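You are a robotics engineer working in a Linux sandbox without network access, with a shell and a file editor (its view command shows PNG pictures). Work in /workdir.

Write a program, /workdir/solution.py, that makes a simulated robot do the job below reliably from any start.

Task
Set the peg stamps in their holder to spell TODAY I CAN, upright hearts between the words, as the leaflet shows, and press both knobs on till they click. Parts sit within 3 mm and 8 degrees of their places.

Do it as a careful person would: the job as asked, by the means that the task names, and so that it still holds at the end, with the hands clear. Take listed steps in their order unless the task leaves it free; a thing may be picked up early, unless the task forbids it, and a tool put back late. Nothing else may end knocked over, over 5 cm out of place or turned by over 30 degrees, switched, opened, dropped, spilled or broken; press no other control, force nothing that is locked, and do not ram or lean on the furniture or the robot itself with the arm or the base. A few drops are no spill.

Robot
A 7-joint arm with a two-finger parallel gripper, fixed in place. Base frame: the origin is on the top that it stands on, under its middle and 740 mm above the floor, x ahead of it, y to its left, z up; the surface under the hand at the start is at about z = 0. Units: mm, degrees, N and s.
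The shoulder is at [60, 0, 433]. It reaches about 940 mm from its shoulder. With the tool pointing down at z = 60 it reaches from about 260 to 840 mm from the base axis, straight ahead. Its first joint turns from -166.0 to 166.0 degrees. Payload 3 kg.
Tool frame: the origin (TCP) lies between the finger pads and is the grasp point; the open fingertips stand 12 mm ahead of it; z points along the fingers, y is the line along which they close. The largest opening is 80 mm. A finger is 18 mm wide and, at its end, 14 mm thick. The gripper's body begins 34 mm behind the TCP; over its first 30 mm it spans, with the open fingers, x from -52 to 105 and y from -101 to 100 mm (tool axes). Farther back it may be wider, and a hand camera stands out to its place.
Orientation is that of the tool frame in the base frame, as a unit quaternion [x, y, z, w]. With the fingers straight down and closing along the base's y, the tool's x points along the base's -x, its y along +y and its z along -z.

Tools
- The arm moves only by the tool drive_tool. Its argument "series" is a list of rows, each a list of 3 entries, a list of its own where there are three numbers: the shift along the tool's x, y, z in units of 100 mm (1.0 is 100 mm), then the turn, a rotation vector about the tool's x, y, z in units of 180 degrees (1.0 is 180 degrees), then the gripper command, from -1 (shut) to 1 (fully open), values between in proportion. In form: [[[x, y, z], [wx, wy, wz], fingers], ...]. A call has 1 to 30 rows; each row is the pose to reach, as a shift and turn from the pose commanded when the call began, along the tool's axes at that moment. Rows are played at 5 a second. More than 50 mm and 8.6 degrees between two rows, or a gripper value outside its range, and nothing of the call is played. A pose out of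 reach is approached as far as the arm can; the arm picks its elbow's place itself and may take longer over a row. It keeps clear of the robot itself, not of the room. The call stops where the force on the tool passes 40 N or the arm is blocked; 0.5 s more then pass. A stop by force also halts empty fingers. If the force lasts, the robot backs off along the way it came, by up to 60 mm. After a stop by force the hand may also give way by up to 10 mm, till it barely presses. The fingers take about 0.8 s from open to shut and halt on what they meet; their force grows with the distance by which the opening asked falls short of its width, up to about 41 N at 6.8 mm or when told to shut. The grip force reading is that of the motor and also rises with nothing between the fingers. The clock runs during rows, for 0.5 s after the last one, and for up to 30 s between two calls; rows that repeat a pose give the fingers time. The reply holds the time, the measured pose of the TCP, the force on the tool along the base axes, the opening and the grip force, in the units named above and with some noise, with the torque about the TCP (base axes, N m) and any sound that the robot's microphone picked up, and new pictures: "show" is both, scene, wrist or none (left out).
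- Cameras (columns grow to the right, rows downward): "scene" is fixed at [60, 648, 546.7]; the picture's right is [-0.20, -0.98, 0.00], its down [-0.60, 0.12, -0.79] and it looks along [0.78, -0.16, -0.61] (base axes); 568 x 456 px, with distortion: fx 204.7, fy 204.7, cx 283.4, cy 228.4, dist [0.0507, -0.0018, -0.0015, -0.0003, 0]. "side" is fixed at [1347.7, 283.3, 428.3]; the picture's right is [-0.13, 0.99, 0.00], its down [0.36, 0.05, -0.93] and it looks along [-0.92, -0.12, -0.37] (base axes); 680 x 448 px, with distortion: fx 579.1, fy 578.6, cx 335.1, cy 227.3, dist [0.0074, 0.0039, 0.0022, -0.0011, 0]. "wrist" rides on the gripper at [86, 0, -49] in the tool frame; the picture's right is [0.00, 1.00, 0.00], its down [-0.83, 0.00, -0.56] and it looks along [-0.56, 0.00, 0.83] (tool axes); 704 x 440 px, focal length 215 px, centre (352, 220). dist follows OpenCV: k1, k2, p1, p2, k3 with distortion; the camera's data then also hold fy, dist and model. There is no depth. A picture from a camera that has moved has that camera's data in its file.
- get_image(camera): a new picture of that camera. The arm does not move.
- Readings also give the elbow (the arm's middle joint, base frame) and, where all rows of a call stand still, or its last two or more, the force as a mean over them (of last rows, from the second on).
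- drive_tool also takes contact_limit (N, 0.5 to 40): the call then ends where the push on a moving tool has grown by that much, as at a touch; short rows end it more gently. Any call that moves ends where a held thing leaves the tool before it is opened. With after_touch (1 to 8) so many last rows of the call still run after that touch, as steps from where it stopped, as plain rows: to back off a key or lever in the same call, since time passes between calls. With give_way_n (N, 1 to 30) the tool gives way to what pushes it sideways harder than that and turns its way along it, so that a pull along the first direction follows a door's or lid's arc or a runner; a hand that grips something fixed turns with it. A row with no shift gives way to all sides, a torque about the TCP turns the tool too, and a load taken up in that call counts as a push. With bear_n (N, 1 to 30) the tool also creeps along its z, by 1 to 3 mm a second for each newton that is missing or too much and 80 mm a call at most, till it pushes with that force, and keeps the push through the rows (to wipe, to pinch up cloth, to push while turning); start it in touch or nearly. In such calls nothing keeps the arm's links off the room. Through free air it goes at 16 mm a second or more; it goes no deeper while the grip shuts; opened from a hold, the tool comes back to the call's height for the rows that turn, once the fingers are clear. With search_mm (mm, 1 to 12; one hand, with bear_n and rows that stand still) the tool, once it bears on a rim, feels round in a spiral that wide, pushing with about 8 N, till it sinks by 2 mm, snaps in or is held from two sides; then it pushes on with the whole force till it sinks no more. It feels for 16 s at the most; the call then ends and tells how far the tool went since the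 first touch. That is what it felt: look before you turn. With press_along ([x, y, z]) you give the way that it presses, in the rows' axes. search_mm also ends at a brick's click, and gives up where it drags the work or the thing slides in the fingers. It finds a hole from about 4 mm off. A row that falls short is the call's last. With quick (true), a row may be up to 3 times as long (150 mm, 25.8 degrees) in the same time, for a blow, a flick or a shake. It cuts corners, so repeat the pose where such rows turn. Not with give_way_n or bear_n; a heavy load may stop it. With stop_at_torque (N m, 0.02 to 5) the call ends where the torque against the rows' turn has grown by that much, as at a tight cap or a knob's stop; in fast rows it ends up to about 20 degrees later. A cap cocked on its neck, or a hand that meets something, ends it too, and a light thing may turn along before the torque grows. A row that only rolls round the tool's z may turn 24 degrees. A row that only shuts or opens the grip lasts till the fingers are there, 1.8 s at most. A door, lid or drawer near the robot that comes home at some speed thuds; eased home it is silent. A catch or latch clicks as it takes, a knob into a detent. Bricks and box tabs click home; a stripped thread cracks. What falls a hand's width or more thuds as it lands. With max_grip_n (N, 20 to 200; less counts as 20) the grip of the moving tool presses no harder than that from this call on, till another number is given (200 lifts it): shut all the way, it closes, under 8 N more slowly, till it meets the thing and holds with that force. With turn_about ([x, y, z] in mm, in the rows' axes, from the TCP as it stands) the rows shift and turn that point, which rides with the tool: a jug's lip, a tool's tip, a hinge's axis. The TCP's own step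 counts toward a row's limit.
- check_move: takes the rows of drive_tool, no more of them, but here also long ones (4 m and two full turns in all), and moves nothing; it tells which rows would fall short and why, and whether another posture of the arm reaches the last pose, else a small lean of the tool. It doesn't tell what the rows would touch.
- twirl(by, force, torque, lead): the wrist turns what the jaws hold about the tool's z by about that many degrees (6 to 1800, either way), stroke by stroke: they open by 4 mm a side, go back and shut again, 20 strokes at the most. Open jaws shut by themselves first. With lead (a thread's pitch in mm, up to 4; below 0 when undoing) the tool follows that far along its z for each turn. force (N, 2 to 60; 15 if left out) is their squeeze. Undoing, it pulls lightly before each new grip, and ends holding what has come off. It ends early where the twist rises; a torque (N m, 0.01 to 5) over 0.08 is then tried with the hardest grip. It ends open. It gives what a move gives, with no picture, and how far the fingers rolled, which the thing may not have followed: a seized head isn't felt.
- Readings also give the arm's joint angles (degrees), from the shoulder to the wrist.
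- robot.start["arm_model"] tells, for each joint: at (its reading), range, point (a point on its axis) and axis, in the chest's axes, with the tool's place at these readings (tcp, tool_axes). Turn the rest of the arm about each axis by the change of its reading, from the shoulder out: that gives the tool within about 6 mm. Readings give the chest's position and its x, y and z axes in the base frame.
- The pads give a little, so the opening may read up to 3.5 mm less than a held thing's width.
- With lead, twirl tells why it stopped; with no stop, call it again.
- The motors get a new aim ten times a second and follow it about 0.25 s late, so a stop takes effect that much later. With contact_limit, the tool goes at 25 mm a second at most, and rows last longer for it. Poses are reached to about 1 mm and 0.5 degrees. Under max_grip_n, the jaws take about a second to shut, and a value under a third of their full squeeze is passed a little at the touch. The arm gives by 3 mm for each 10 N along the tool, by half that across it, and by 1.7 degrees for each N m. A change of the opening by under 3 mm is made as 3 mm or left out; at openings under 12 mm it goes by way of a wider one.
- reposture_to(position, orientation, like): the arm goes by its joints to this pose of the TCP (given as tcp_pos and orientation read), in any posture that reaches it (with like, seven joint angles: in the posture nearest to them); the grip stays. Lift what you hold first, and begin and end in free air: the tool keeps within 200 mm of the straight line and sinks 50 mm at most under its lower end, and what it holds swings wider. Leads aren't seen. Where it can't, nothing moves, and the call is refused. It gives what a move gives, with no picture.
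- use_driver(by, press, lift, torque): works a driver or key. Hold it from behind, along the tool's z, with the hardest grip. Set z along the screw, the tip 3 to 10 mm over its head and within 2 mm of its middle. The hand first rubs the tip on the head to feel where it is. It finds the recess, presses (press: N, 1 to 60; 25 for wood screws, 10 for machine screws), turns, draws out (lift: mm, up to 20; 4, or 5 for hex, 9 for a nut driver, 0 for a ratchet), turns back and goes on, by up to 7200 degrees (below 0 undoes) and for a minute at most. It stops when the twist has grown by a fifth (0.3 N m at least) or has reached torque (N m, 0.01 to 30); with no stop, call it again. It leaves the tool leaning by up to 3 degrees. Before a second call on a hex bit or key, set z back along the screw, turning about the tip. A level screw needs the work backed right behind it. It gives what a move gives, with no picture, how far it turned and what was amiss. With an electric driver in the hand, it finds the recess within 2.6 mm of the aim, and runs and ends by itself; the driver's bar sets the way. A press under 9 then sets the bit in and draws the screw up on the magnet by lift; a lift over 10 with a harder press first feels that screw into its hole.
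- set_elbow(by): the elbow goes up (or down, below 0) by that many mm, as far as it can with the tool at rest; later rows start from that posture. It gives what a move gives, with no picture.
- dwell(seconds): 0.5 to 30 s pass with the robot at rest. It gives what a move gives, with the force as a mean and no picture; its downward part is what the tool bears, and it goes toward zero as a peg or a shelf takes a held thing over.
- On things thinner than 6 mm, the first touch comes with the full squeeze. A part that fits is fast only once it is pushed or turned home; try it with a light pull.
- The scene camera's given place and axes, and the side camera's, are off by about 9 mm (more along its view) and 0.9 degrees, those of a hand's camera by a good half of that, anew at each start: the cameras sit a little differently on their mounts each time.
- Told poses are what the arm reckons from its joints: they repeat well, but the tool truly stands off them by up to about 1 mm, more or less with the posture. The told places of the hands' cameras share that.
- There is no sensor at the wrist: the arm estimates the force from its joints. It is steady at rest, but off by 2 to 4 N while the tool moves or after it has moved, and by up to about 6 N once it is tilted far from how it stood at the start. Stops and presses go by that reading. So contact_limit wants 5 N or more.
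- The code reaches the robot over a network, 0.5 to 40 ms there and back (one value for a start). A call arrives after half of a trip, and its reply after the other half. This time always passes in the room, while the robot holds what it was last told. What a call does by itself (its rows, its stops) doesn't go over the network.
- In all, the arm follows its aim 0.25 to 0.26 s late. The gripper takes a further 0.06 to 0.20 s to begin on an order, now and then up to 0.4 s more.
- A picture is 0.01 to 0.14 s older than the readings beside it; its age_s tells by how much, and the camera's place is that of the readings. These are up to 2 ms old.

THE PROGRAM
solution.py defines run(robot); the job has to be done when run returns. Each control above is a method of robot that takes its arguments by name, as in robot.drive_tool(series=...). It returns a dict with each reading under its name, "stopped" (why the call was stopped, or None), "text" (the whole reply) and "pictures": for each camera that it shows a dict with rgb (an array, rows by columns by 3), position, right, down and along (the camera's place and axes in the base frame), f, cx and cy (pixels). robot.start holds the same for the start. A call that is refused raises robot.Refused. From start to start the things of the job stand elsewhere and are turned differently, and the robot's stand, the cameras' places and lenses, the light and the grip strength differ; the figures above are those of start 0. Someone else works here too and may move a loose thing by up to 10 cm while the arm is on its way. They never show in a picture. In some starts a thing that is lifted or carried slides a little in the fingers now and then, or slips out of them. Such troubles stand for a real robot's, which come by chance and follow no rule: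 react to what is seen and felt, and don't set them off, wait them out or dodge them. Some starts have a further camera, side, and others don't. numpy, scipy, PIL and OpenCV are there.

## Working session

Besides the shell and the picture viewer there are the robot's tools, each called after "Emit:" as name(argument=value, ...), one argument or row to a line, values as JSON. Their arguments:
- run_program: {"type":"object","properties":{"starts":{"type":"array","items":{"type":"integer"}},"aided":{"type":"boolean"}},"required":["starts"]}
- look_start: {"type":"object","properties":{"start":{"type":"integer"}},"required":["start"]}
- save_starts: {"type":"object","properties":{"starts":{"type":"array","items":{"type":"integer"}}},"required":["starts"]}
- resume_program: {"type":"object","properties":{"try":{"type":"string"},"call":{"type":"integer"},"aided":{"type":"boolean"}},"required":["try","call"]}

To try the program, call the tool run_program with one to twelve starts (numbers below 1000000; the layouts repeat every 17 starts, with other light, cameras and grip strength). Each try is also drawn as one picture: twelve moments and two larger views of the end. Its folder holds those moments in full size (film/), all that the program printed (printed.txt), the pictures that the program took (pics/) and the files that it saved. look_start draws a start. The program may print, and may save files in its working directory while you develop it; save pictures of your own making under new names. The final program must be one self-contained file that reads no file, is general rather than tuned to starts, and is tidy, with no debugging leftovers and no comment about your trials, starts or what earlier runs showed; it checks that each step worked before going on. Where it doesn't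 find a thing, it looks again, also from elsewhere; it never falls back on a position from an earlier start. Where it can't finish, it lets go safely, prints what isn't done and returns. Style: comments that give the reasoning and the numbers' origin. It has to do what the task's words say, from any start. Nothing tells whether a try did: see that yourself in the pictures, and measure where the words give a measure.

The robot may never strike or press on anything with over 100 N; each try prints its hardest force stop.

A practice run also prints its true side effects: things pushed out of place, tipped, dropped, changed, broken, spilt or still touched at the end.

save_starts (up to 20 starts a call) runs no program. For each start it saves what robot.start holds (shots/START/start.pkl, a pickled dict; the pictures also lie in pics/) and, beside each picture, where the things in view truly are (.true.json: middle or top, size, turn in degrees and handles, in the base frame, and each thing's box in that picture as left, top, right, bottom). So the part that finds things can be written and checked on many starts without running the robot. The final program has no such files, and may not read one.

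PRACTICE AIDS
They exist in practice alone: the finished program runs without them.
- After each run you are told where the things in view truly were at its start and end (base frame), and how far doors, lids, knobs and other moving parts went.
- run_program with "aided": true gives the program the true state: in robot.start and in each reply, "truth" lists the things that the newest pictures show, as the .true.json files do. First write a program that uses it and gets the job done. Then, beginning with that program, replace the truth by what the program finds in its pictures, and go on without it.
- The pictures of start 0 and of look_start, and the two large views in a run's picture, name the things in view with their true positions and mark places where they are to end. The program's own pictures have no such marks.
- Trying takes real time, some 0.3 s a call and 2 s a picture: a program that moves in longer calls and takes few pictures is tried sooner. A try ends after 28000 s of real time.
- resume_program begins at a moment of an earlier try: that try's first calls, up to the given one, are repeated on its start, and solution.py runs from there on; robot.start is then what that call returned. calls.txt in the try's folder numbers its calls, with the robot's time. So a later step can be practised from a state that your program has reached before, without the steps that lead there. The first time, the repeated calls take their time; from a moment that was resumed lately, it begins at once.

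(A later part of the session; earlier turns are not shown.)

```bash
cd /workdir && sed -n 1,420p solution.py
```

```text
"""Set the peg stamps in their holder to spell TODAY I CAN, then press both knobs on.

The wrist camera does the measuring. It is calibrated against the holder first; then each part is
looked at again just before it is taken, measured in the fingers, and set down by feel.
Units are mm, degrees and N, in the robot's base frame unless a comment says otherwise.
"""
from collections import namedtuple
from itertools import chain, islice, product

import cv2
import numpy as np
from scipy.ndimage import minimum_filter1d
from scipy.optimize import least_squares
from scipy.spatial.transform import Rotation

PHRASE = "TODAY*I*CAN"  # * is a heart; the leaflet fills the holes from left to right
SPARES = ("B", "E", "R")  # the kit's other stamps, which stay where they are

# Sizes of the things, measured with the calibrated wrist camera.
BOARD_TOP = 6.0
BOARD_SIZE = (800.0, 330.0)
BAR_SIZE = (364.0, 48.0)  # the holder, a bar with a row of square holes and a pin at each end
BAR_TOP = 22.0
PITCH, HOLE = 25.0, 19.0
PIN_X, PIN, PIN_HEIGHT = 162.0, 8.0, 10.0
PART_HEIGHT = 31.0  # stamps and knobs alike
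PART_TOP = BOARD_TOP + PART_HEIGHT
HEAD, HEAD_HEIGHT, PEG, LABEL = 23.0, 16.0, 17.6, 20.4
KNOB, STEM = 29.0, 19.8
GREEN = 0.15  # the tint (see View) halfway between grey things and the board

# The hand, in tool axes, from the robot's description.
CAMERA = np.array([86.0, 0.0, -49.0])
TIP, FINGER_WIDTH, FINGER_THICKNESS, BODY = 12.0, 18.0, 14.0, -34.0
STAND = ((-230.0, 140.0), (-125.0, 220.0), 100.0)  # x range, y range and top of the robot's own plate


class Trouble(Exception):
    """A step did not work out."""


class Lost(Trouble):
    """A part has left the fingers or the place where it was; spot is where to start looking."""

    def __init__(self, why, spot):
        super().__init__(why)
        self.spot = np.array([spot[0], spot[1], BOARD_TOP + HEAD / 2])


# ---------------------------------------------------------------- geometry

def turn(vector):
    """Rotation matrix of a rotation vector in radians."""
    return cv2.Rodrigues(np.asarray(vector, float))[0]


def turn_vector(matrix):
    return Rotation.from_matrix(matrix).as_rotvec()


def about_z(angle):
    return turn([0, 0, np.radians(angle)])


def heading(angle):
    return about_z(angle)[:, 0]


def angle_of(vector):
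    return np.degrees(np.arctan2(vector[1], vector[0]))


def wrap(angle, period=360):
    return (angle + period / 2) % period - period / 2


def apart(a, b):
    """Distance as seen from above."""
    return float(np.hypot(a[0] - b[0], a[1] - b[1]))


def lattice(xs, ys, zs):
    return np.array(list(product(xs, ys, zs)), float)


def raster(half_x, half_y, step, z=0.0):
    """A level grid of points about the origin, laid out like a picture with y upward."""
    xs = np.arange(-round(half_x / step), round(half_x / step) + 1) * step
    ys = np.arange(round(half_y / step), -round(half_y / step) - 1, -1) * step
    return np.stack(np.broadcast_arrays(xs[None], ys[:, None], z), -1)


def box_distance(points, low, high):
    """Distance of points from a box that is square to their axes; negative inside."""
    beyond = np.maximum(np.asarray(low) - points, points - np.asarray(high))
    return np.linalg.norm(np.maximum(beyond, 0), axis=-1) + np.minimum(beyond.max(-1), 0)


class Pose(namedtuple("Pose", "at yaw tilt")):
    """A place with axes that are turned about z by yaw and then about their own y by tilt."""

    def __new__(cls, at, yaw, tilt=0.0):
        return super().__new__(cls, np.array(at, float), float(yaw), float(tilt))

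    @property
    def axes(self):
        return about_z(self.yaw) @ turn([0, np.radians(self.tilt), 0])

    def to_base(self, points):
        return np.asarray(points, float) @ self.axes.T + self.at

    def to_local(self, points):
        return (np.asarray(points, float) - self.at) @ self.axes

    def moved(self, shift):
        return type(self)(self.at + shift, self.yaw, self.tilt)

    def at_height(self, z):
        return self.moved([0, 0, z - self.at[2]])


class ToolPose(Pose):
    """Fingers down with the camera's side toward yaw; a positive tilt raises the camera's side."""

    @property
    def axes(self):
        return about_z(self.yaw) @ np.diag([1.0, -1.0, -1.0]) @ turn([0, np.radians(self.tilt), 0])


# ---------------------------------------------------------------- pictures

class View:
    """One picture with the geometry of the camera that took it."""

    def __init__(self, picture, mount=np.zeros(6), gains=np.ones(3)):
        self.rgb = (picture["rgb"] * gains).astype(np.float32)
        u, _, vt = np.linalg.svd(np.array([picture[k] for k in ("right", "down", "along")]).T)
        self.told_place, self.told_axes = np.array(picture["position"], float), u @ vt
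        self.focal = np.array([picture["f"], picture.get("fy", picture["f"])])
        self.centre = np.array([picture["cx"], picture["cy"]]) - 0.5
        self.dist = picture.get("dist")
        self.clear = np.ones(self.rgb.shape[:2], np.float32)  # 0 where the hand is in the way
        self.remount(mount)
        # Blurring by under a pixel takes out most of the grain and leaves edges where they are.
        self.red, self.green, self.blue = cv2.split(cv2.GaussianBlur(self.rgb, (0, 0), 0.7))
        soft = cv2.GaussianBlur(self.rgb, (0, 0), 1.2) + 2
        self.brightness = np.median(self.green[::4, ::4])
        self.unlike_board = 0.85 * self.red - self.green  # high on wood, paper and knobs, lit or not
        self.unlike_wood = 2 * self.blue - 1.2 * self.red  # high on labels
        self.dark = 3 * (cv2.GaussianBlur(self.blue, (0, 0), 2.5) - self.blue)  # this leaves out soft shadows
        # Ratios of colours, which shade does not change.
        self.tint = np.log(soft[..., 1] / soft[..., 0])  # board 0.3, grey things 0, wood -0.25
        self.wooden = (soft[..., 0] > 1.35 * soft[..., 2]).astype(np.float32)  # wood has twice as much red as blue

    def remount(self, mount):
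        """Apply the camera's mounting error: a shift (mm) and a turn (degrees) in its own axes."""
        self.place = self.told_place + self.told_axes @ mount[:3]
        self.axes = self.told_axes @ turn(np.radians(mount[3:]))

    def project(self, points):
        local = (np.asarray(points, float) - self.place) @ self.axes
        depth = local[..., 2:]
        xy = np.clip(local[..., :2] / np.maximum(depth, 1e-3), -3, 3)
        if self.dist is not None:
            k1, k2, p1, p2, k3 = self.dist
            x, y = xy[..., 0], xy[..., 1]
            r2 = x * x + y * y
            gain = 1 + r2 * (k1 + r2 * (k2 + r2 * k3))
            xy = np.stack([x * gain + 2 * p1 * x * y + p2 * (r2 + 2 * x * x),
                           y * gain + 2 * p2 * x * y + p1 * (r2 + 2 * y * y)], -1)
        return np.where(depth > 1, xy * self.focal + self.centre, -1e3)

    def sample(self, image, points):
        """The image's values at 3-D points (a list or a grid of them); 0 outside the picture."""
        uv = self.project(points).astype(np.float32)
        if not uv.size:
            return np.zeros(uv.shape[:-1])
        grid = uv if uv.ndim == 3 else uv.reshape(1, -1, 2)
        values = cv2.remap(image, grid[..., 0], grid[..., 1], cv2.INTER_LINEAR)
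        return values.reshape(uv.shape[:-1] + image.shape[2:])

    def sees(self, points, clear=None):
        return self.sample(self.clear if clear is None else clear, points) > 0.99

    def shows_well(self, points):
        """Beyond 300 mm a label is under 15 pixels wide, and at more than 65 degrees it is seen too flat."""
        rays = self.place - points
        return self.sees(points) & (np.linalg.norm(rays, axis=-1) < np.minimum(300, rays[..., 2] / 0.42))

    def sharpness(self, point, across=np.eye(3)[:2]):
        """Pixels per mm at a point, in the worse direction of the plane that two axes span."""
        steps = self.project(point + np.asarray(across)) - self.project(point)
        return np.linalg.svd(steps, compute_uv=False)[-1]

    def without(self, solids, margin=2):
        """The clear part of the picture, less convex solids (each given by its corners)."""
        clear = self.clear.copy()
        for corners in solids:
            uv = self.project(corners)
            if uv.min() > -999:
                hull = cv2.convexHull(np.round(uv).astype(np.int32))
                cv2.fillConvexPoly(clear, hull, 0)
                cv2.polylines(clear, [hull], True, 0, 2 * margin + 1)
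        return clear

    def hide_hand(self, tool, gap, margin):
        self.clear = self.without([tool.to_base(solid) for solid in finger_solids(gap)], margin)
        self.clear[int(self.project(tool.to_base([32, 0, BODY]))[1]) - margin:] = 0


def finger_solids(gap):
    """Each finger as a pad and a shank, which slants outward by 14 mm on its way to the body."""
    x, inner, outer = FINGER_WIDTH / 2, gap / 2, gap / 2 + FINGER_THICKNESS + 2
    pad = lattice([-x, x], [inner, outer], [TIP, -9])
    shank = np.r_[lattice([-x, x], [inner, outer], [-9]), lattice([-12, 12], [inner + 2, outer + 14], [BODY])]
    return [solid * [1, side, 1] for solid in (pad, shank) for side in (1, -1)]


# ---------------------------------------------------------------- fitting shapes to edges

# A model is an array of (point, tangent, outward direction) in a thing's own frame. A clue says
# where to look for it: in which view, in which image of it, and in which clear part of that.
Clue = namedtuple("Clue", "view image model clear")
Edges = namedtuple("Edges", "pixels normals weights seen")


def rectangle_edges(half_x, half_y, spacing, centre=(0, 0, 0)):
    """The model of a level rectangle, without its corners."""
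    rows = []
    for out, along, reach, half in (((0, 1, 0), (1, 0, 0), half_y, half_x), ((1, 0, 0), (0, 1, 0), half_x, half_y)):
        for side, t in product((1, -1), np.linspace(2 - half, half - 2, int(2 * half / spacing) + 1)):
            outward = side * np.array(out)
            rows.append([centre + reach * outward + t * np.array(along), along, outward])
    return np.array(rows, float)


def outline(view, pose, solids, spacing=2.0):
    """The model of the silhouette that convex solids (given by their corners) have in a view."""
    pixels = [view.project(pose.to_base(solid)).astype(np.float32) for solid in solids]
    hulls = [cv2.convexHull(uv, returnPoints=False).ravel() for uv in pixels]
    eye, models = pose.to_local(view.place), []
    for solid, hull in zip(solids, hulls):
        corners = solid[hull]
        sides = np.roll(corners, -1, axis=0) - corners
        ends = np.r_[0, np.cumsum(np.linalg.norm(sides, axis=1))]
        lengths = np.arange(spacing / 2, ends[-1], spacing)
        k = np.searchsorted(ends, lengths) - 1
        tangents = sides[k] / np.diff(ends)[k, None]
        points = corners[k] + (lengths - ends[k])[:, None] * tangents
        outward = np.cross(tangents, eye - points)
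        outward *= (np.sign((outward * (points - solid.mean(0))).sum(1)) / np.linalg.norm(outward, axis=1))[:, None]
        free = [all(cv2.pointPolygonTest(uv[h], spot, True) < -1.5 for uv, h in zip(pixels, hulls) if h is not hull)
                for spot in view.project(pose.to_base(points)).tolist()]
        models.append(np.stack([points, tangents, outward], 1)[np.array(free, bool)])
    return np.concatenate(models)


def edge_scores(clues, pose, shifts, width):
    """For a rough search: how well the image steps down across the model's edges, with the pose shifted.

    width is the distance in mm to either side of an edge. A step of a tenth of the picture's
    brightness counts in full, so that no single strong edge can outweigh the rest.
    """
    total, count = 0, 0
    for view, image, model, clear in clues:
        inner, outer = (pose.to_base(model[:, 0] + side * width * model[:, 2]) + shifts[:, None] for side in (-1, 1))
        seen = view.sees(outer, clear)
        step = (view.sample(image, inner) - view.sample(image, outer)) / (0.1 * view.brightness)
        total, count = total + (np.clip(step, -0.5, 1) * seen).sum(1), count + 0.7 * seen.sum(1) + 0.3 * len(model)
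    return total / np.maximum(count, 1)


def find_edges(clue, pose, reach):
    """Near each model point, the place where the image falls most steeply in its outward direction."""
    view, image, model, clear = clue
    points = pose.to_base(model[:, 0])
    pixels = view.project(points)
    tangents = view.project(pose.to_base(model[:, 0] + model[:, 1])) - pixels
    normals = tangents[:, ::-1] * [-1, 1] / (np.linalg.norm(tangents, axis=1)[:, None] + 1e-9)
    outward = view.project(pose.to_base(model[:, 0] + model[:, 2])) - pixels
    normals *= np.sign((outward * normals).sum(1))[:, None]
    step = 0.5
    offsets = np.arange(-reach - 0.5, reach + 0.51, step)
    lines = (pixels[:, None] + offsets[None, :, None] * normals[:, None]).astype(np.float32)
    profile = cv2.remap(image, lines[..., 0], lines[..., 1], cv2.INTER_LANCZOS4, borderMode=cv2.BORDER_REPLICATE)
    fall = (profile[:, :-2] - profile[:, 2:]) / (2 * step)
    peak = fall.argmax(1)
    inner = np.clip(peak, 1, fall.shape[1] - 2)
    before, top, after = (fall[np.arange(len(peak)), inner + k] for k in (-1, 0, 1))
    found = offsets[inner + 1] + step / 2 * (before - after) / np.minimum(before - 2 * top + after, -1e-6)
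    # Most of a picture is plain, so its median slope is grain; an edge is clearly steeper than that.
    least = 3 * np.median(abs(image[::8, 1::8] - image[::8, :-1:8])) + 0.1
    seen = view.sees(points, clear)
    good = seen & (peak == inner) & (top > least)
    weights = np.where(good, np.sqrt(np.clip(top / (3 * least), 0, 1)), 0)
    return Edges(pixels + np.where(good, found, 0)[:, None] * normals, normals, weights, seen)


def misses(clue, pose, edges):
    """How many pixels the model lies off the edges found."""
    return ((clue.view.project(pose.to_base(clue.model[:, 0])) - edges.pixels) * edges.normals).sum(1)


def agreement(clues, pose, found):
    """The share of the visible model points that lie on an edge; low if few are visible."""
    hits = sum(((abs(misses(c, pose, e)) < 1) & (e.weights > 0)).sum() for c, e in zip(clues, found))
    return hits / max(sum(e.seen.sum() for e in found), 20)


def fit_edges(clues, pose_of, spread, reaches):
    """Fit the pose pose_of(change) to the clues, looking ever closer (in pixels) to the model's edges.

    spread is the doubt in each number of the change. Returns the pose and its agreement.
    """
    change, spread = np.zeros(len(spread)), np.asarray(spread, float)

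    def errors(c, found):
        pose = pose_of(c)
        return np.concatenate([misses(clue, pose, e) * e.weights for clue, e in zip(clues, found)] + [0.5 * c / spread])

    for reach in reaches:
        found = [find_edges(clue, pose_of(change), reach) for clue in clues]
        change = least_squares(errors, change, args=(found,), loss="cauchy", f_scale=max(0.35, reach / 5),
                               xtol=1e-3, ftol=1e-3).x
    return pose_of(change), agreement(clues, pose_of(change), found)


def sliding(pose):
    """The poses near this one of a thing that can shift and turn on the board."""
    return lambda c: Pose(pose.at + [c[0], c[1], 0], pose.yaw + c[2], pose.tilt)


# ---------------------------------------------------------------- the board and the holder

TABLE = Pose([450, 0, BOARD_TOP], 0)
TABLE_STEP = 4.0
TABLE_GRID = TABLE.to_base(raster(700, 900, TABLE_STEP))  # all that the arm can reach, and more


class Board(Pose):
    """The middle of the board's top, with x along its length; and what is known of the leaflet behind it."""

    leaflet_sides = (1, -1)  # till the leaflet has been seen, it may be behind either long edge
    strip = raster(500, 40, 5, -BOARD_TOP)[::-1] + [0, BOARD_SIZE[1] / 2 + 50, 0]  # the table behind the board
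    bare = np.zeros(strip.shape[:2], np.uint8)  # where that has been seen to be bare
    foot = np.full(strip.shape[1], BOARD_SIZE[1] / 2)  # the least y that the leaflet's foot can have

    def covers(self, points, margin=0.0):
        return (abs(self.to_local(points)[..., :2]) < np.array(BOARD_SIZE) / 2 + margin).all(-1)

    def floor(self, point):
        """The height of the board or the table under a point."""
        return BOARD_TOP if self.covers(point) else 0.0

    def note_bare_table(self, view):
        grid = self.to_base(self.strip)
        self.bare = self.bare | view.shows_well(grid) & ((view.sample(view.wooden, grid) > 0.5)
                                                         | (view.sample(view.tint, grid) > GREEN))
        # Specks of paint and fallen parts are bridged; the foot is then put 5 mm nearer and 30 mm wider.
        bare = cv2.morphologyEx(self.bare, cv2.MORPH_CLOSE, np.ones((1, 9), np.uint8))
        self.foot = BOARD_SIZE[1] / 2 + 5 * minimum_filter1d(np.cumprod(bare, axis=0).sum(0), 13)

    def leaflet_distance(self, points):
        """The leaflet leans back at 60 degrees."""
        x, y, z = np.moveaxis(self.to_local(points), -1, 0)
        foot = np.interp(x, self.strip[0, :, 0], self.foot)
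        return np.min([(foot - side * y) * 0.866 + z * 0.5 for side in self.leaflet_sides], axis=0)


def green_patch(views):
    """The largest green patch on the table, as a mask over TABLE_GRID."""
    green = np.zeros(TABLE_GRID.shape[:2], np.uint8)
    for view in views:
        # The board has 1.15 to 1.45 times as much green as red; grey things have up to 1.1 times.
        green |= (view.sample(view.tint, TABLE_GRID) > 0.1) & view.sees(TABLE_GRID) \
            & (view.sample(view.green - 0.96 * view.blue, TABLE_GRID) > 0)
    green = cv2.morphologyEx(green, cv2.MORPH_OPEN, np.ones((5, 5), np.uint8))
    count, labels, stats, _ = cv2.connectedComponentsWithStats(green)
    if count < 2:
        return green > 0
    return labels == 1 + stats[1:, cv2.CC_STAT_AREA].argmax()


def find_board(views):
    """The board's middle and long axis (either way round), and the share of its area that was seen."""
    points = TABLE_GRID[green_patch(views)][:, :2].astype(np.float32)
    if len(points) < 500:
        return None, 0.0
    (x, y), (length, width), yaw = cv2.minAreaRect(points)
    return Board([x, y, BOARD_TOP], yaw + (90 if width > length else 0)), length * width / np.prod(BOARD_SIZE)


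def white_balance(views, board):
    """Gains for red, green and blue that give the board its colour as seen next to neutral grey."""
    grid = board.to_base(raster(350, 130, 10))
    colour = np.median(np.concatenate([view.sample(view.rgb, grid)[view.sees(grid)] for view in views]), axis=0)
    return np.array([0.74, 1, 0.88]) * colour[1] / colour


def facing_reader(board, views):
    """The board's pose with y toward the leaflet, which is where the tops of the letters belong.

    The leaflet is a white sheet behind one long edge; beyond the other edge are only wood and floor.
    """
    paper = []
    for side in (1, -1):
        strip = board.to_base(raster(350, 50, 5) + [0, side * (BOARD_SIZE[1] / 2 + 170), 0])
        count = 0
        for view in views:
            level = view.sample(view.green, board.to_base(raster(300, 120, 10)))
            if level.any():
                red, blue = view.sample(view.red, strip), view.sample(view.blue, strip)
                count += (view.sees(strip) & (blue > 0.78 * red) & (red > 1.15 * np.median(level[level > 0]))).sum()
        paper.append(count)
    board = Board(board.at, board.yaw + (0 if paper[0] >= paper[1] else 180))
    board.leaflet_sides = (1,)
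    return board


class Place(namedtuple("Place", "name kind x z")):
```

Emit:
run_program(
  starts=[201,202,203,204,205,206,207,208,209,210,211,212],
)

```text
start 201: the program ran to its end; ended at 472 s after 346 calls; force stops 0; side effects: none; picture: runs/024_start201/film.png
truly, at the start (base frame, mm): stamp holder middle [483.0, -265.0, 19.0], turned 135.0 degrees; letter t stamp middle [344.0, -50.0, 22.0], turned 135.0 degrees; letter o stamp middle [650.0, -451.0, 22.0], turned 139.0 degrees; letter d stamp middle [691.0, -295.0, 22.0], turned -135.0 degrees; letter a stamp middle [343.0, 49.0, 22.0], turned 129.0 degrees; letter y stamp middle [738.0, -365.0, 22.0], turned 51.0 degrees; heart stamp middle [744.0, -467.0, 22.0], turned 178.0 degrees; letter i stamp middle [300.0, -13.0, 22.0], turned 41.0 degrees; heart stamp middle [436.0, -46.0, 22.0], turned 141.0 degrees; letter c stamp middle [699.0, -402.0, 22.0], turned 45.0 degrees; letter a stamp middle [699.0, -501.0, 22.0], turned 138.0 degrees; letter n stamp middle [294.0, -99.0, 22.0], turned 131.0 degrees; holder knob middle [592.0, -220.0, 22.0], turned 80.0 degrees; holder knob middle [528.0, -134.0, 22.0], turned 135.0 degrees; letter e stamp middle [393.0, 0.0, 22.0], turned 142.0 degrees; stamping board middle [507.0, -240.0, 3.0], turned 135.0 degrees
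truly, at the end (base frame, mm): stamp holder middle [480.0, -265.0, 19.0], turned 135.0 degrees; letter t stamp middle [568.0, -354.0, 23.0], turned 135.0 degrees; letter o stamp middle [551.0, -335.0, 23.0], turned 135.0 degrees; letter d stamp middle [534.0, -318.0, 23.0], turned 135.0 degrees; letter a stamp middle [410.0, -193.0, 23.0], turned 135.0 degrees; letter y stamp middle [498.0, -283.0, 23.0], turned 135.0 degrees; heart stamp middle [445.0, -230.0, 23.0], turned 135.0 degrees; letter i stamp middle [463.0, -247.0, 23.0], turned 135.0 degrees; heart stamp middle [480.0, -265.0, 23.0], turned 135.0 degrees; letter c stamp middle [427.0, -212.0, 23.0], turned 135.0 degrees; letter a stamp middle [516.0, -301.0, 23.0], turned 135.0 degrees; letter n stamp middle [392.0, -176.0, 23.0], turned 135.0 degrees; holder knob middle [594.0, -380.0, 38.0], turned 80.0 degrees; holder knob middle [366.0, -150.0, 38.0], turned 103.0 degrees; letter e stamp middle [393.0, 0.0, 22.0], turned 142.0 degrees; letter r stamp middle [245.0, -50.0, 22.0], turned 135.0 degrees
Done: the holder reads TODAY I CAN and both knobs have clicked.

start 202: the program ran to its end; ended at 517 s after 363 calls; force stops 0; side effects: none; picture: runs/024_start202/film.png
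truly, at the start (base frame, mm): stamp holder middle [404.0, -260.0, 19.0], turned 0.0 degrees; letter t stamp middle [654.0, -314.0, 22.0], turned 0.0 degrees; letter o stamp middle [134.0, -244.0, 22.0], turned -141.0 degrees; letter d stamp middle [234.0, -385.0, 22.0], turned 90.0 degrees; letter a stamp middle [741.0, -365.0, 22.0], turned 126.0 degrees; letter y stamp middle [152.0, -368.0, 22.0], turned 116.0 degrees; heart stamp middle [84.0, -315.0, 22.0], turned -180.0 degrees; letter i stamp middle [724.0, -314.0, 22.0], turned 5.0 degrees; heart stamp middle [574.0, -385.0, 22.0], turned 0.0 degrees; letter c stamp middle [144.0, -297.0, 22.0], turned 24.0 degrees; letter a stamp middle [84.0, -245.0, 22.0], turned 3.0 degrees; letter n stamp middle [654.0, -244.0, 22.0], turned -4.0 degrees; holder knob middle [331.0, -369.0, 22.0], turned -18.0 degrees; holder knob middle [464.0, -385.0, 22.0], turned 0.0 degrees; stamping board middle [404.0, -295.0, 3.0], turned 0.0 degrees; prompt stamp leaflet middle [545.0, 62.0, 133.0], turned -7.0 degrees
truly, at the end (base frame, mm): stamp holder middle [404.0, -259.0, 19.0], turned 0.0 degrees; letter t stamp middle [279.0, -259.0, 23.0], turned 0.0 degrees; letter o stamp middle [305.0, -259.0, 23.0], turned -180.0 degrees; letter d stamp middle [330.0, -259.0, 23.0], turned 0.0 degrees; letter a stamp middle [504.0, -258.0, 23.0], turned 0.0 degrees; letter y stamp middle [380.0, -259.0, 23.0], turned 0.0 degrees; heart stamp middle [455.0, -259.0, 23.0], turned 0.0 degrees; letter i stamp middle [429.0, -259.0, 23.0], turned 0.0 degrees; heart stamp middle [405.0, -259.0, 23.0], turned 1.0 degrees; letter c stamp middle [480.0, -259.0, 23.0], turned 0.0 degrees; letter a stamp middle [355.0, -259.0, 23.0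], turned 0.0 degrees; letter n stamp middle [530.0, -259.0, 23.0], turned 0.0 degrees; holder knob middle [242.0, -259.0, 38.0], turned 19.0 degrees; holder knob middle [566.0, -259.0, 38.0], turned -13.0 degrees; letter b stamp middle [84.0, -385.0, 22.0], turned 0.0 degrees; stamping board middle [404.0, -295.0, 3.0], turned 0.0 degrees
Looking again: the stamp is not seen in its place.
Looking again: the stamp is not seen in its place.
Done: the holder reads TODAY I CAN and both knobs have clicked.

start 203: the program ran to its end; ended at 508 s after 349 calls; force stops 0; side effects: none; picture: runs/024_start203/film.png
truly, at the start (base frame, mm): stamp holder middle [449.0, -311.0, 19.0], turned -43.0 degrees; letter t stamp middle [318.0, -101.0, 22.0], turned 138.0 degrees; letter o stamp middle [640.0, -489.0, 22.0], turned 142.0 degrees; letter d stamp middle [676.0, -332.0, 22.0], turned -132.0 degrees; letter a stamp middle [314.0, -2.0, 22.0], turned 132.0 degrees; letter y stamp middle [735.0, -386.0, 22.0], turned 138.0 degrees; heart stamp middle [739.0, -485.0, 22.0], turned -42.0 degrees; letter i stamp middle [267.0, -70.0, 22.0], turned -23.0 degrees; heart stamp middle [425.0, -103.0, 22.0], turned 138.0 degrees; letter c stamp middle [668.0, -444.0, 22.0], turned 73.0 degrees; letter a stamp middle [694.0, -513.0, 22.0], turned -116.0 degrees; letter n stamp middle [263.0, -133.0, 22.0], turned -77.0 degrees; holder knob middle [595.0, -258.0, 22.0], turned 138.0 degrees; holder knob middle [506.0, -177.0, 22.0], turned 138.0 degrees; prompt stamp leaflet middle [160.0, -396.0, 133.0], turned 138.0 degrees; letter r stamp middle [219.0, -105.0, 22.0], turned 138.0 degrees
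truly, at the end (base frame, mm): stamp holder middle [449.0, -311.0, 19.0], turned -43.0 degrees; letter t stamp middle [541.0, -396.0, 23.0], turned 137.0 degrees; letter o stamp middle [522.0, -379.0, 23.0], turned 137.0 degrees; letter d stamp middle [504.0, -362.0, 23.0], turned 137.0 degrees; letter a stamp middle [376.0, -242.0, 23.0], turned 137.0 degrees; letter y stamp middle [467.0, -327.0, 23.0], turned 136.0 degrees; heart stamp middle [413.0, -277.0, 23.0], turned 137.0 degrees; letter i stamp middle [431.0, -293.0, 23.0], turned -44.0 degrees; heart stamp middle [449.0, -310.0, 23.0], turned 137.0 degrees; letter c stamp middle [395.0, -260.0, 23.0], turned 137.0 degrees; letter a stamp middle [486.0, -345.0, 23.0], turned 137.0 degrees; letter n stamp middle [358.0, -225.0, 23.0], turned -44.0 degrees; holder knob middle [567.0, -422.0, 38.0], turned 122.0 degrees; holder knob middle [331.0, -200.0, 38.0], turned 124.0 degrees; letter e stamp middle [366.0, -49.0, 22.0], turned 145.0 degrees; letter r stamp middle [220.0, -105.0, 22.0], turned 138.0 degrees
Done: the holder reads TODAY I CAN and both knobs have clicked.

start 204: the program ran to its end; ended at 543 s after 366 calls; force stops 0; side effects: none; picture: runs/024_start204/film.png
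truly, at the start (base frame, mm): stamp holder middle [527.0, 105.0, 19.0], turned -178.0 degrees; letter t stamp middle [276.0, 152.0, 22.0], turned -178.0 degrees; letter o stamp middle [778.0, 97.0, 22.0], turned -174.0 degrees; letter d stamp middle [693.0, 235.0, 22.0], turned -88.0 degrees; letter a stamp middle [204.0, 220.0, 22.0], turned 176.0 degrees; letter y stamp middle [773.0, 237.0, 22.0], turned -178.0 degrees; heart stamp middle [846.0, 169.0, 22.0], turned 2.0 degrees; letter i stamp middle [206.0, 150.0, 22.0], turned -173.0 degrees; heart stamp middle [354.0, 224.0, 22.0], turned -178.0 degrees; letter c stamp middle [776.0, 167.0, 22.0], turned 92.0 degrees; letter a stamp middle [848.0, 99.0, 22.0], turned -175.0 degrees; letter n stamp middle [271.0, 98.0, 22.0], turned -65.0 degrees; holder knob middle [584.0, 231.0, 22.0], turned -178.0 degrees; holder knob middle [464.0, 228.0, 22.0], turned -178.0 degrees; prompt stamp leaflet middle [579.0, -182.0, 133.0], turned 173.0 degrees; stamping board middle [526.0, 140.0, 3.0], turned -178.0 degrees
truly, at the end (base frame, mm): stamp holder middle [527.0, 103.0, 19.0], turned -179.0 degrees; letter t stamp middle [651.0, 105.0, 23.0], turned -179.0 degrees; letter o stamp middle [626.0, 104.0, 23.0], turned -179.0 degrees; letter d stamp middle [601.0, 104.0, 23.0], turned -179.0 degrees; letter a stamp middle [426.0, 100.0, 23.0], turned -179.0 degrees; letter y stamp middle [552.0, 104.0, 23.0], turned -179.0 degrees; heart stamp middle [476.0, 101.0, 23.0], turned -179.0 degrees; letter i stamp middle [501.0, 103.0, 23.0], turned -179.0 degrees; heart stamp middle [527.0, 102.0, 23.0], turned -179.0 degrees; letter c stamp middle [452.0, 101.0, 23.0], turned -179.0 degrees; letter a stamp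 middle [576.0, 104.0, 23.0], turned -179.0 degrees; letter n stamp middle [402.0, 100.0, 23.0], turned 1.0 degrees; holder knob middle [689.0, 106.0, 38.0], turned -168.0 degrees; holder knob middle [365.0, 99.0, 38.0], turned -176.0 degrees; letter e stamp middle [274.0, 222.0, 22.0], turned -171.0 degrees; letter r stamp middle [208.0, 80.0, 22.0], turned -178.0 degrees
Done: the holder reads TODAY I CAN and both knobs have clicked.

start 205: the program ran to its end; ended at 511 s after 355 calls; force stops 0; side effects: none; picture: runs/024_start205/film.png
truly, at the start (base frame, mm): stamp holder middle [555.0, 112.0, 19.0], turned 178.0 degrees; letter t stamp middle [296.0, 164.0, 22.0], turned -93.0 degrees; letter o stamp middle [793.0, 95.0, 22.0], turned 86.0 degrees; letter d stamp middle [702.0, 232.0, 22.0], turned -90.0 degrees; letter a stamp middle [239.0, 245.0, 22.0], turned 172.0 degrees; letter y stamp middle [812.0, 237.0, 22.0], turned 48.0 degrees; heart stamp middle [877.0, 158.0, 22.0], turned -2.0 degrees; letter i stamp middle [237.0, 175.0, 22.0], turned -177.0 degrees; heart stamp middle [389.0, 241.0, 22.0], turned 178.0 degrees; letter c stamp middle [807.0, 160.0, 22.0], turned 88.0 degrees; letter a stamp middle [875.0, 88.0, 22.0], turned -179.0 degrees; letter n stamp middle [305.0, 104.0, 22.0], turned 174.0 degrees; holder knob middle [591.0, 224.0, 22.0], turned 65.0 degrees; holder knob middle [499.0, 238.0, 22.0], turned 178.0 degrees; letter e stamp middle [309.0, 243.0, 22.0], turned -175.0 degrees; letter r stamp middle [235.0, 105.0, 22.0], turned 178.0 degrees
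truly, at the end (base frame, mm): stamp holder middle [555.0, 112.0, 19.0], turned 178.0 degrees; letter t stamp middle [680.0, 108.0, 23.0], turned 179.0 degrees; letter o stamp middle [656.0, 109.0, 23.0], turned 178.0 degrees; letter d stamp middle [631.0, 109.0, 23.0], turned 179.0 degrees; letter a stamp middle [455.0, 115.0, 23.0], turned 179.0 degrees; letter y stamp middle [581.0, 111.0, 23.0], turned 178.0 degrees; heart stamp middle [506.0, 113.0, 23.0], turned 179.0 degrees; letter i stamp middle [531.0, 112.0, 23.0], turned 178.0 degrees; heart stamp middle [556.0, 112.0, 23.0], turned 178.0 degrees; letter c stamp middle [481.0, 114.0, 23.0], turned 179.0 degrees; letter a stamp middle [605.0, 111.0, 23.0], turned 178.0 degrees; letter n stamp middle [431.0, 116.0, 23.0], turned 178.0 degrees; holder knob middle [717.0, 107.0, 38.0], turned 31.0 degrees; holder knob middle [394.0, 116.0, 38.0], turned 164.0 degrees; letter r stamp middle [235.0, 105.0, 22.0], turned 178.0 degrees; letter e stamp middle [309.0, 244.0, 22.0], turned -175.0 degrees
Looking again: the N is not where it was.
Done: the holder reads TODAY I CAN and both knobs have clicked.

start 206: the program ran to its end; ended at 502 s after 343 calls; force stops 0; side effects: none; picture: runs/024_start206/film.png
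truly, at the start (base frame, mm): stamp holder middle [538.0, 129.0, 19.0], turned 178.0 degrees; letter t stamp middle [290.0, 193.0, 22.0], turned 178.0 degrees; letter o stamp middle [787.0, 105.0, 22.0], turned -178.0 degrees; letter d stamp middle [714.0, 262.0, 22.0], turned -95.0 degrees; letter a stamp middle [222.0, 265.0, 22.0], turned 172.0 degrees; letter y stamp middle [792.0, 245.0, 22.0], turned 178.0 degrees; heart stamp middle [859.0, 173.0, 22.0], turned -2.0 degrees; letter i stamp middle [220.0, 196.0, 22.0], turned -177.0 degrees; heart stamp middle [362.0, 279.0, 22.0], turned 62.0 degrees; letter c stamp middle [789.0, 175.0, 22.0], turned 88.0 degrees; letter a stamp middle [846.0, 112.0, 22.0], turned -122.0 degrees; letter n stamp middle [287.0, 123.0, 22.0], turned 174.0 degrees; holder knob middle [568.0, 263.0, 22.0], turned -106.0 degrees; holder knob middle [482.0, 256.0, 22.0], turned 178.0 degrees; letter e stamp middle [292.0, 263.0, 22.0], turned -175.0 degrees; letter r stamp middle [217.0, 126.0, 22.0], turned 178.0 degrees
truly, at the end (base frame, mm): stamp holder middle [538.0, 129.0, 19.0], turned 178.0 degrees; letter t stamp middle [663.0, 125.0, 23.0], turned 178.0 degrees; letter o stamp middle [637.0, 126.0, 23.0], turned 179.0 degrees; letter d stamp middle [612.0, 127.0, 23.0], turned 178.0 degrees; letter a stamp middle [438.0, 132.0, 23.0], turned 178.0 degrees; letter y stamp middle [563.0, 128.0, 23.0], turned 178.0 degrees; heart stamp middle [488.0, 131.0, 23.0], turned 179.0 degrees; letter i stamp middle [513.0, 130.0, 23.0], turned 179.0 degrees; heart stamp middle [538.0, 129.0, 23.0], turned 178.0 degrees; letter c stamp middle [463.0, 132.0, 23.0], turned 179.0 degrees; letter a stamp middle [587.0, 128.0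, 23.0], turned 178.0 degrees; letter n stamp middle [413.0, 133.0, 23.0], turned 178.0 degrees; holder knob middle [700.0, 124.0, 38.0], turned -104.0 degrees; holder knob middle [376.0, 134.0, 38.0], turned 162.0 degrees; letter r stamp middle [217.0, 126.0, 22.0], turned 178.0 degrees; letter e stamp middle [292.0, 263.0, 22.0], turned -175.0 degrees
Done: the holder reads TODAY I CAN and both knobs have clicked.

start 207: the program ran to its end; ended at 589 s after 421 calls; force stops 0; side effects: none; picture: runs/024_start207/film.png
truly, at the start (base frame, mm): stamp holder middle [426.0, 334.0, 19.0], turned 46.0 degrees; letter t stamp middle [624.0, 475.0, 22.0], turned -173.0 degrees; letter o stamp middle [241.0, 166.0, 22.0], turned 50.0 degrees; letter d stamp middle [384.0, 112.0, 22.0], turned -121.0 degrees; letter a stamp middle [739.0, 477.0, 22.0], turned 40.0 degrees; letter y stamp middle [342.0, 68.0, 22.0], turned 46.0 degrees; heart stamp middle [243.0, 67.0, 22.0], turned -134.0 degrees; letter i stamp middle [689.0, 525.0, 22.0], turned 51.0 degrees; heart stamp middle [634.0, 369.0, 22.0], turned 46.0 degrees; letter c stamp middle [267.0, 116.0, 22.0], turned -22.0 degrees; letter a stamp middle [186.0, 104.0, 22.0], turned -127.0 degrees; letter n stamp middle [590.0, 524.0, 22.0], turned 42.0 degrees; holder knob middle [474.0, 204.0, 22.0], turned 46.0 degrees; holder knob middle [567.0, 304.0, 22.0], turned -176.0 degrees; prompt stamp leaflet middle [150.0, 505.0, 133.0], turned 37.0 degrees; stamping board middle [451.0, 310.0, 3.0], turned 46.0 degrees
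truly, at the end (base frame, mm): stamp holder middle [427.0, 333.0, 19.0], turned 45.0 degrees; letter t stamp middle [339.0, 244.0, 23.0], turned 45.0 degrees; letter o stamp middle [356.0, 261.0, 23.0], turned 45.0 degrees; letter d stamp middle [374.0, 279.0, 23.0], turned 45.0 degrees; letter a stamp middle [497.0, 404.0, 23.0], turned 45.0 degrees; letter y stamp middle [409.0, 315.0, 23.0], turned 45.0 degrees; heart stamp middle [461.0, 369.0, 23.0], turned 46.0 degrees; letter i stamp middle [444.0, 351.0, 23.0], turned 46.0 degrees; heart stamp middle [427.0, 332.0, 23.0], turned 45.0 degrees; letter c stamp middle [479.0, 387.0, 23.0], turned 45.0 degrees; letter a stamp middle [391.0, 297.0, 23.0], turned 45.0 degrees; letter n stamp middle [514.0, 422.0, 23.0], turned 45.0 degrees; holder knob middle [313.0, 217.0, 38.0], turned 71.0 degrees; holder knob middle [540.0, 448.0, 38.0], turned -146.0 degrees; letter b stamp middle [293.0, 18.0, 22.0], turned 46.0 degrees; stamping board middle [451.0, 310.0, 3.0], turned 46.0 degrees
Looking again: the stamp is not seen in its place.
Done: the holder reads TODAY I CAN and both knobs have clicked.

start 208: the program ran to its end; ended at 541 s after 384 calls; force stops 0; side effects: none; picture: runs/024_start208/film.png
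truly, at the start (base frame, mm): stamp holder middle [503.0, -242.0, 19.0], turned 132.0 degrees; letter t stamp middle [377.0, -19.0, 22.0], turned 132.0 degrees; letter o stamp middle [658.0, -438.0, 22.0], turned 136.0 degrees; letter d stamp middle [702.0, -295.0, 22.0], turned -73.0 degrees; letter a stamp middle [382.0, 80.0, 22.0], turned 126.0 degrees; letter y stamp middle [762.0, -345.0, 22.0], turned 132.0 degrees; heart stamp middle [757.0, -444.0, 22.0], turned -48.0 degrees; letter i stamp middle [349.0, 35.0, 22.0], turned -20.0 degrees; heart stamp middle [482.0, -32.0, 22.0], turned 132.0 degrees; letter c stamp middle [710.0, -392.0, 22.0], turned 42.0 degrees; letter a stamp middle [705.0, -490.0, 22.0], turned 135.0 degrees; letter n stamp middle [334.0, -54.0, 22.0], turned 174.0 degrees; holder knob middle [636.0, -203.0, 22.0], turned 132.0 degrees; holder knob middle [530.0, -112.0, 22.0], turned 111.0 degrees; prompt stamp leaflet middle [238.0, -452.0, 133.0], turned 131.0 degrees
truly, at the end (base frame, mm): stamp holder middle [501.0, -242.0, 19.0], turned 131.0 degrees; letter t stamp middle [584.0, -336.0, 23.0], turned 131.0 degrees; letter o stamp middle [567.0, -317.0, 23.0], turned 131.0 degrees; letter d stamp middle [551.0, -298.0, 23.0], turned 131.0 degrees; letter a stamp middle [435.0, -167.0, 23.0], turned 131.0 degrees; letter y stamp middle [517.0, -261.0, 23.0], turned 131.0 degrees; heart stamp middle [468.0, -205.0, 23.0], turned 131.0 degrees; letter i stamp middle [484.0, -223.0, 23.0], turned -48.0 degrees; heart stamp middle [501.0, -242.0, 23.0], turned 131.0 degrees; letter c stamp middle [452.0, -185.0, 23.0], turned 131.0 degrees; letter a stamp middle [534.0, -279.0, 23.0], turned 131.0 degrees; letter n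 stamp middle [419.0, -148.0, 23.0], turned 131.0 degrees; holder knob middle [608.0, -364.0, 38.0], turned 132.0 degrees; holder knob middle [394.0, -121.0, 38.0], turned 105.0 degrees; letter r stamp middle [278.0, -14.0, 22.0], turned 132.0 degrees; letter e stamp middle [429.0, 28.0, 22.0], turned 139.0 degrees
Looking again: the stamp is not seen in its place.
Looking again: the stamp is not seen in its place.
Done: the holder reads TODAY I CAN and both knobs have clicked.

start 209: the program ran to its end; ended at 404 s after 305 calls; force stops 0; side effects: none; picture: runs/024_start209/film.png
truly, at the start (base frame, mm): stamp holder middle [508.0, 202.0, 19.0], turned -179.0 degrees; letter t stamp middle [267.0, 245.0, 22.0], turned 101.0 degrees; letter o stamp middle [759.0, 190.0, 22.0], turned -175.0 degrees; letter d stamp middle [677.0, 329.0, 22.0], turned -89.0 degrees; letter a stamp middle [187.0, 323.0, 22.0], turned 175.0 degrees; letter y stamp middle [757.0, 330.0, 22.0], turned -179.0 degrees; heart stamp middle [828.0, 261.0, 22.0], turned 1.0 degrees; letter i stamp middle [188.0, 253.0, 22.0], turned -174.0 degrees; heart stamp middle [357.0, 327.0, 22.0], turned -95.0 degrees; letter c stamp middle [775.0, 256.0, 22.0], turned 172.0 degrees; letter a stamp middle [829.0, 191.0, 22.0], turned -176.0 degrees; letter n stamp middle [259.0, 184.0, 22.0], turned 177.0 degrees; holder knob middle [545.0, 311.0, 22.0], turned 66.0 degrees; holder knob middle [434.0, 308.0, 22.0], turned -143.0 degrees; letter e stamp middle [257.0, 324.0, 22.0], turned -172.0 degrees; stamping board middle [508.0, 237.0, 3.0], turned -179.0 degrees
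truly, at the end (base frame, mm): stamp holder middle [508.0, 202.0, 19.0], turned -179.0 degrees; letter t stamp middle [634.0, 204.0, 23.0], turned -180.0 degrees; letter o stamp middle [608.0, 203.0, 23.0], turned -179.0 degrees; letter d stamp middle [584.0, 203.0, 23.0], turned -179.0 degrees; letter a stamp middle [409.0, 201.0, 23.0], turned -180.0 degrees; letter y stamp middle [533.0, 202.0, 23.0], turned -179.0 degrees; heart stamp middle [459.0, 202.0, 23.0], turned -179.0 degrees; letter i stamp middle [483.0, 202.0, 23.0], turned -179.0 degrees; heart stamp middle [508.0, 202.0, 23.0], turned -180.0 degrees; letter c stamp middle [434.0, 201.0, 23.0], turned -179.0 degrees; letter a stamp middle [559.0, 202.0, 23.0], turned -179.0 degrees; letter n stamp middle [384.0, 201.0, 23.0], turned 180.0 degrees; holder knob middle [670.0, 204.0, 38.0], turned 84.0 degrees; holder knob middle [346.0, 200.0, 38.0], turned -157.0 degrees; letter r stamp middle [189.0, 183.0, 22.0], turned -179.0 degrees; letter e stamp middle [257.0, 324.0, 22.0], turned -172.0 degrees
Done: the holder reads TODAY I CAN and both knobs have clicked.

start 210: the program ran to its end; ended at 435 s after 320 calls; force stops 0; side effects: none; picture: runs/024_start210/film.png
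truly, at the start (base frame, mm): stamp holder middle [497.0, -254.0, 19.0], turned 135.0 degrees; letter t stamp middle [358.0, -40.0, 22.0], turned 135.0 degrees; letter o stamp middle [664.0, -440.0, 22.0], turned 139.0 degrees; letter d stamp middle [706.0, -285.0, 22.0], turned -135.0 degrees; letter a stamp middle [357.0, 59.0, 22.0], turned 129.0 degrees; letter y stamp middle [763.0, -341.0, 22.0], turned 135.0 degrees; heart stamp middle [766.0, -416.0, 22.0], turned -56.0 degrees; letter i stamp middle [308.0, 10.0, 22.0], turned 140.0 degrees; heart stamp middle [464.0, -46.0, 22.0], turned 135.0 degrees; letter c stamp middle [714.0, -391.0, 22.0], turned 45.0 degrees; letter a stamp middle [714.0, -490.0, 22.0], turned 138.0 degrees; letter n stamp middle [308.0, -89.0, 22.0], turned 131.0 degrees; holder knob middle [632.0, -200.0, 22.0], turned -24.0 degrees; holder knob middle [531.0, -107.0, 22.0], turned -166.0 degrees; letter e stamp middle [407.0, 10.0, 22.0], turned 142.0 degrees; letter r stamp middle [259.0, -40.0, 22.0], turned 135.0 degrees
truly, at the end (base frame, mm): stamp holder middle [497.0, -254.0, 19.0], turned 135.0 degrees; letter t stamp middle [586.0, -342.0, 23.0], turned 136.0 degrees; letter o stamp middle [568.0, -325.0, 23.0], turned 136.0 degrees; letter d stamp middle [551.0, -307.0, 23.0], turned 136.0 degrees; letter a stamp middle [426.0, -184.0, 23.0], turned 135.0 degrees; letter y stamp middle [515.0, -272.0, 23.0], turned 136.0 degrees; heart stamp middle [462.0, -220.0, 23.0], turned 135.0 degrees; letter i stamp middle [479.0, -237.0, 23.0], turned 135.0 degrees; heart stamp middle [497.0, -255.0, 23.0], turned 135.0 degrees; letter c stamp middle [443.0, -202.0, 23.0], turned 135.0 degrees; letter a stamp middle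 [533.0, -289.0, 23.0], turned 135.0 degrees; letter n stamp middle [408.0, -167.0, 23.0], turned 135.0 degrees; holder knob middle [612.0, -368.0, 38.0], turned -48.0 degrees; holder knob middle [382.0, -141.0, 38.0], turned 168.0 degrees; letter r stamp middle [259.0, -40.0, 22.0], turned 135.0 degrees; letter e stamp middle [407.0, 10.0, 22.0], turned 142.0 degrees
Done: the holder reads TODAY I CAN and both knobs have clicked.

start 211: the program ran to its end; ended at 469 s after 345 calls; force stops 0; side effects: none; picture: runs/024_start211/film.png
truly, at the start (base frame, mm): stamp holder middle [533.0, 124.0, 19.0], turned 175.0 degrees; letter t stamp middle [309.0, 210.0, 22.0], turned -45.0 degrees; letter o stamp middle [781.0, 87.0, 22.0], turned 179.0 degrees; letter d stamp middle [713.0, 234.0, 22.0], turned -95.0 degrees; letter a stamp middle [225.0, 277.0, 22.0], turned 169.0 degrees; letter y stamp middle [793.0, 227.0, 22.0], turned 175.0 degrees; heart stamp middle [848.0, 171.0, 22.0], turned -84.0 degrees; letter i stamp middle [219.0, 207.0, 22.0], turned 180.0 degrees; heart stamp middle [375.0, 264.0, 22.0], turned 175.0 degrees; letter c stamp middle [787.0, 157.0, 22.0], turned 85.0 degrees; letter a stamp middle [851.0, 81.0, 22.0], turned 178.0 degrees; letter n stamp middle [283.0, 131.0, 22.0], turned 171.0 degrees; holder knob middle [604.0, 243.0, 22.0], turned 175.0 degrees; holder knob middle [476.0, 239.0, 22.0], turned 100.0 degrees; stamping board middle [536.0, 159.0, 3.0], turned 175.0 degrees; letter e stamp middle [295.0, 270.0, 22.0], turned -178.0 degrees
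truly, at the end (base frame, mm): stamp holder middle [533.0, 124.0, 19.0], turned 175.0 degrees; letter t stamp middle [658.0, 114.0, 23.0], turned 175.0 degrees; letter o stamp middle [633.0, 116.0, 23.0], turned 175.0 degrees; letter d stamp middle [608.0, 117.0, 23.0], turned 175.0 degrees; letter a stamp middle [434.0, 132.0, 23.0], turned 176.0 degrees; letter y stamp middle [558.0, 122.0, 23.0], turned 174.0 degrees; heart stamp middle [483.0, 129.0, 23.0], turned 175.0 degrees; letter i stamp middle [509.0, 126.0, 23.0], turned 175.0 degrees; heart stamp middle [534.0, 124.0, 23.0], turned 176.0 degrees; letter c stamp middle [458.0, 130.0, 23.0], turned 175.0 degrees; letter a stamp middle [583.0, 120.0, 23.0], turned 175.0 degrees; letter n stamp middle [409.0, 135.0, 23.0], turned 175.0 degrees; holder knob middle [695.0, 110.0, 38.0], turned -168.0 degrees; holder knob middle [372.0, 138.0, 38.0], turned 72.0 degrees; letter r stamp middle [213.0, 137.0, 22.0], turned 175.0 degrees; letter e stamp middle [295.0, 270.0, 22.0], turned -178.0 degrees
Done: the holder reads TODAY I CAN and both knobs have clicked.

start 212: the program ran to its end; ended at 550 s after 393 calls; force stops 0; side effects: none; picture: runs/024_start212/film.png
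truly, at the start (base frame, mm): stamp holder middle [523.0, 224.0, 19.0], turned 176.0 degrees; letter t stamp middle [277.0, 296.0, 22.0], turned 176.0 degrees; letter o stamp middle [771.0, 191.0, 22.0], turned 180.0 degrees; letter d stamp middle [701.0, 337.0, 22.0], turned -94.0 degrees; letter a stamp middle [195.0, 381.0, 22.0], turned 116.0 degrees; letter y stamp middle [781.0, 331.0, 22.0], turned 176.0 degrees; heart stamp middle [851.0, 275.0, 22.0], turned 63.0 degrees; letter i stamp middle [207.0, 301.0, 22.0], turned -179.0 degrees; heart stamp middle [362.0, 361.0, 22.0], turned 176.0 degrees; letter c stamp middle [763.0, 274.0, 22.0], turned -127.0 degrees; letter a stamp middle [841.0, 186.0, 22.0], turned 179.0 degrees; letter n stamp middle [272.0, 227.0, 22.0], turned 172.0 degrees; holder knob middle [591.0, 344.0, 22.0], turned 176.0 degrees; holder knob middle [472.0, 353.0, 22.0], turned 176.0 degrees; prompt stamp leaflet middle [424.0, -97.0, 133.0], turned 173.0 degrees; stamping board middle [525.0, 259.0, 3.0], turned 176.0 degrees
truly, at the end (base frame, mm): stamp holder middle [523.0, 222.0, 19.0], turned 177.0 degrees; letter t stamp middle [647.0, 215.0, 23.0], turned 177.0 degrees; letter o stamp middle [622.0, 216.0, 23.0], turned 177.0 degrees; letter d stamp middle [597.0, 217.0, 23.0], turned 177.0 degrees; letter a stamp middle [423.0, 228.0, 23.0], turned 177.0 degrees; letter y stamp middle [548.0, 221.0, 23.0], turned 177.0 degrees; heart stamp middle [472.0, 225.0, 23.0], turned 177.0 degrees; letter i stamp middle [498.0, 224.0, 23.0], turned 177.0 degrees; heart stamp middle [523.0, 222.0, 23.0], turned 177.0 degrees; letter c stamp middle [447.0, 226.0, 23.0], turned 177.0 degrees; letter a stamp middle [573.0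, 219.0, 23.0], turned 177.0 degrees; letter n stamp middle [398.0, 228.0, 23.0], turned 177.0 degrees; holder knob middle [684.0, 212.0, 38.0], turned 93.0 degrees; holder knob middle [361.0, 231.0, 38.0], turned 144.0 degrees; letter r stamp middle [203.0, 232.0, 22.0], turned 176.0 degrees; letter e stamp middle [282.0, 366.0, 22.0], turned -177.0 degrees
Looking again: the part has slipped out of the fingers.
Looking again: the stamp is not seen in its place.
Looking again: the stamp is not seen in its place.
Looking again: the stamp is not seen in its place.
Done: the holder reads TODAY I CAN and both knobs have clicked.
```

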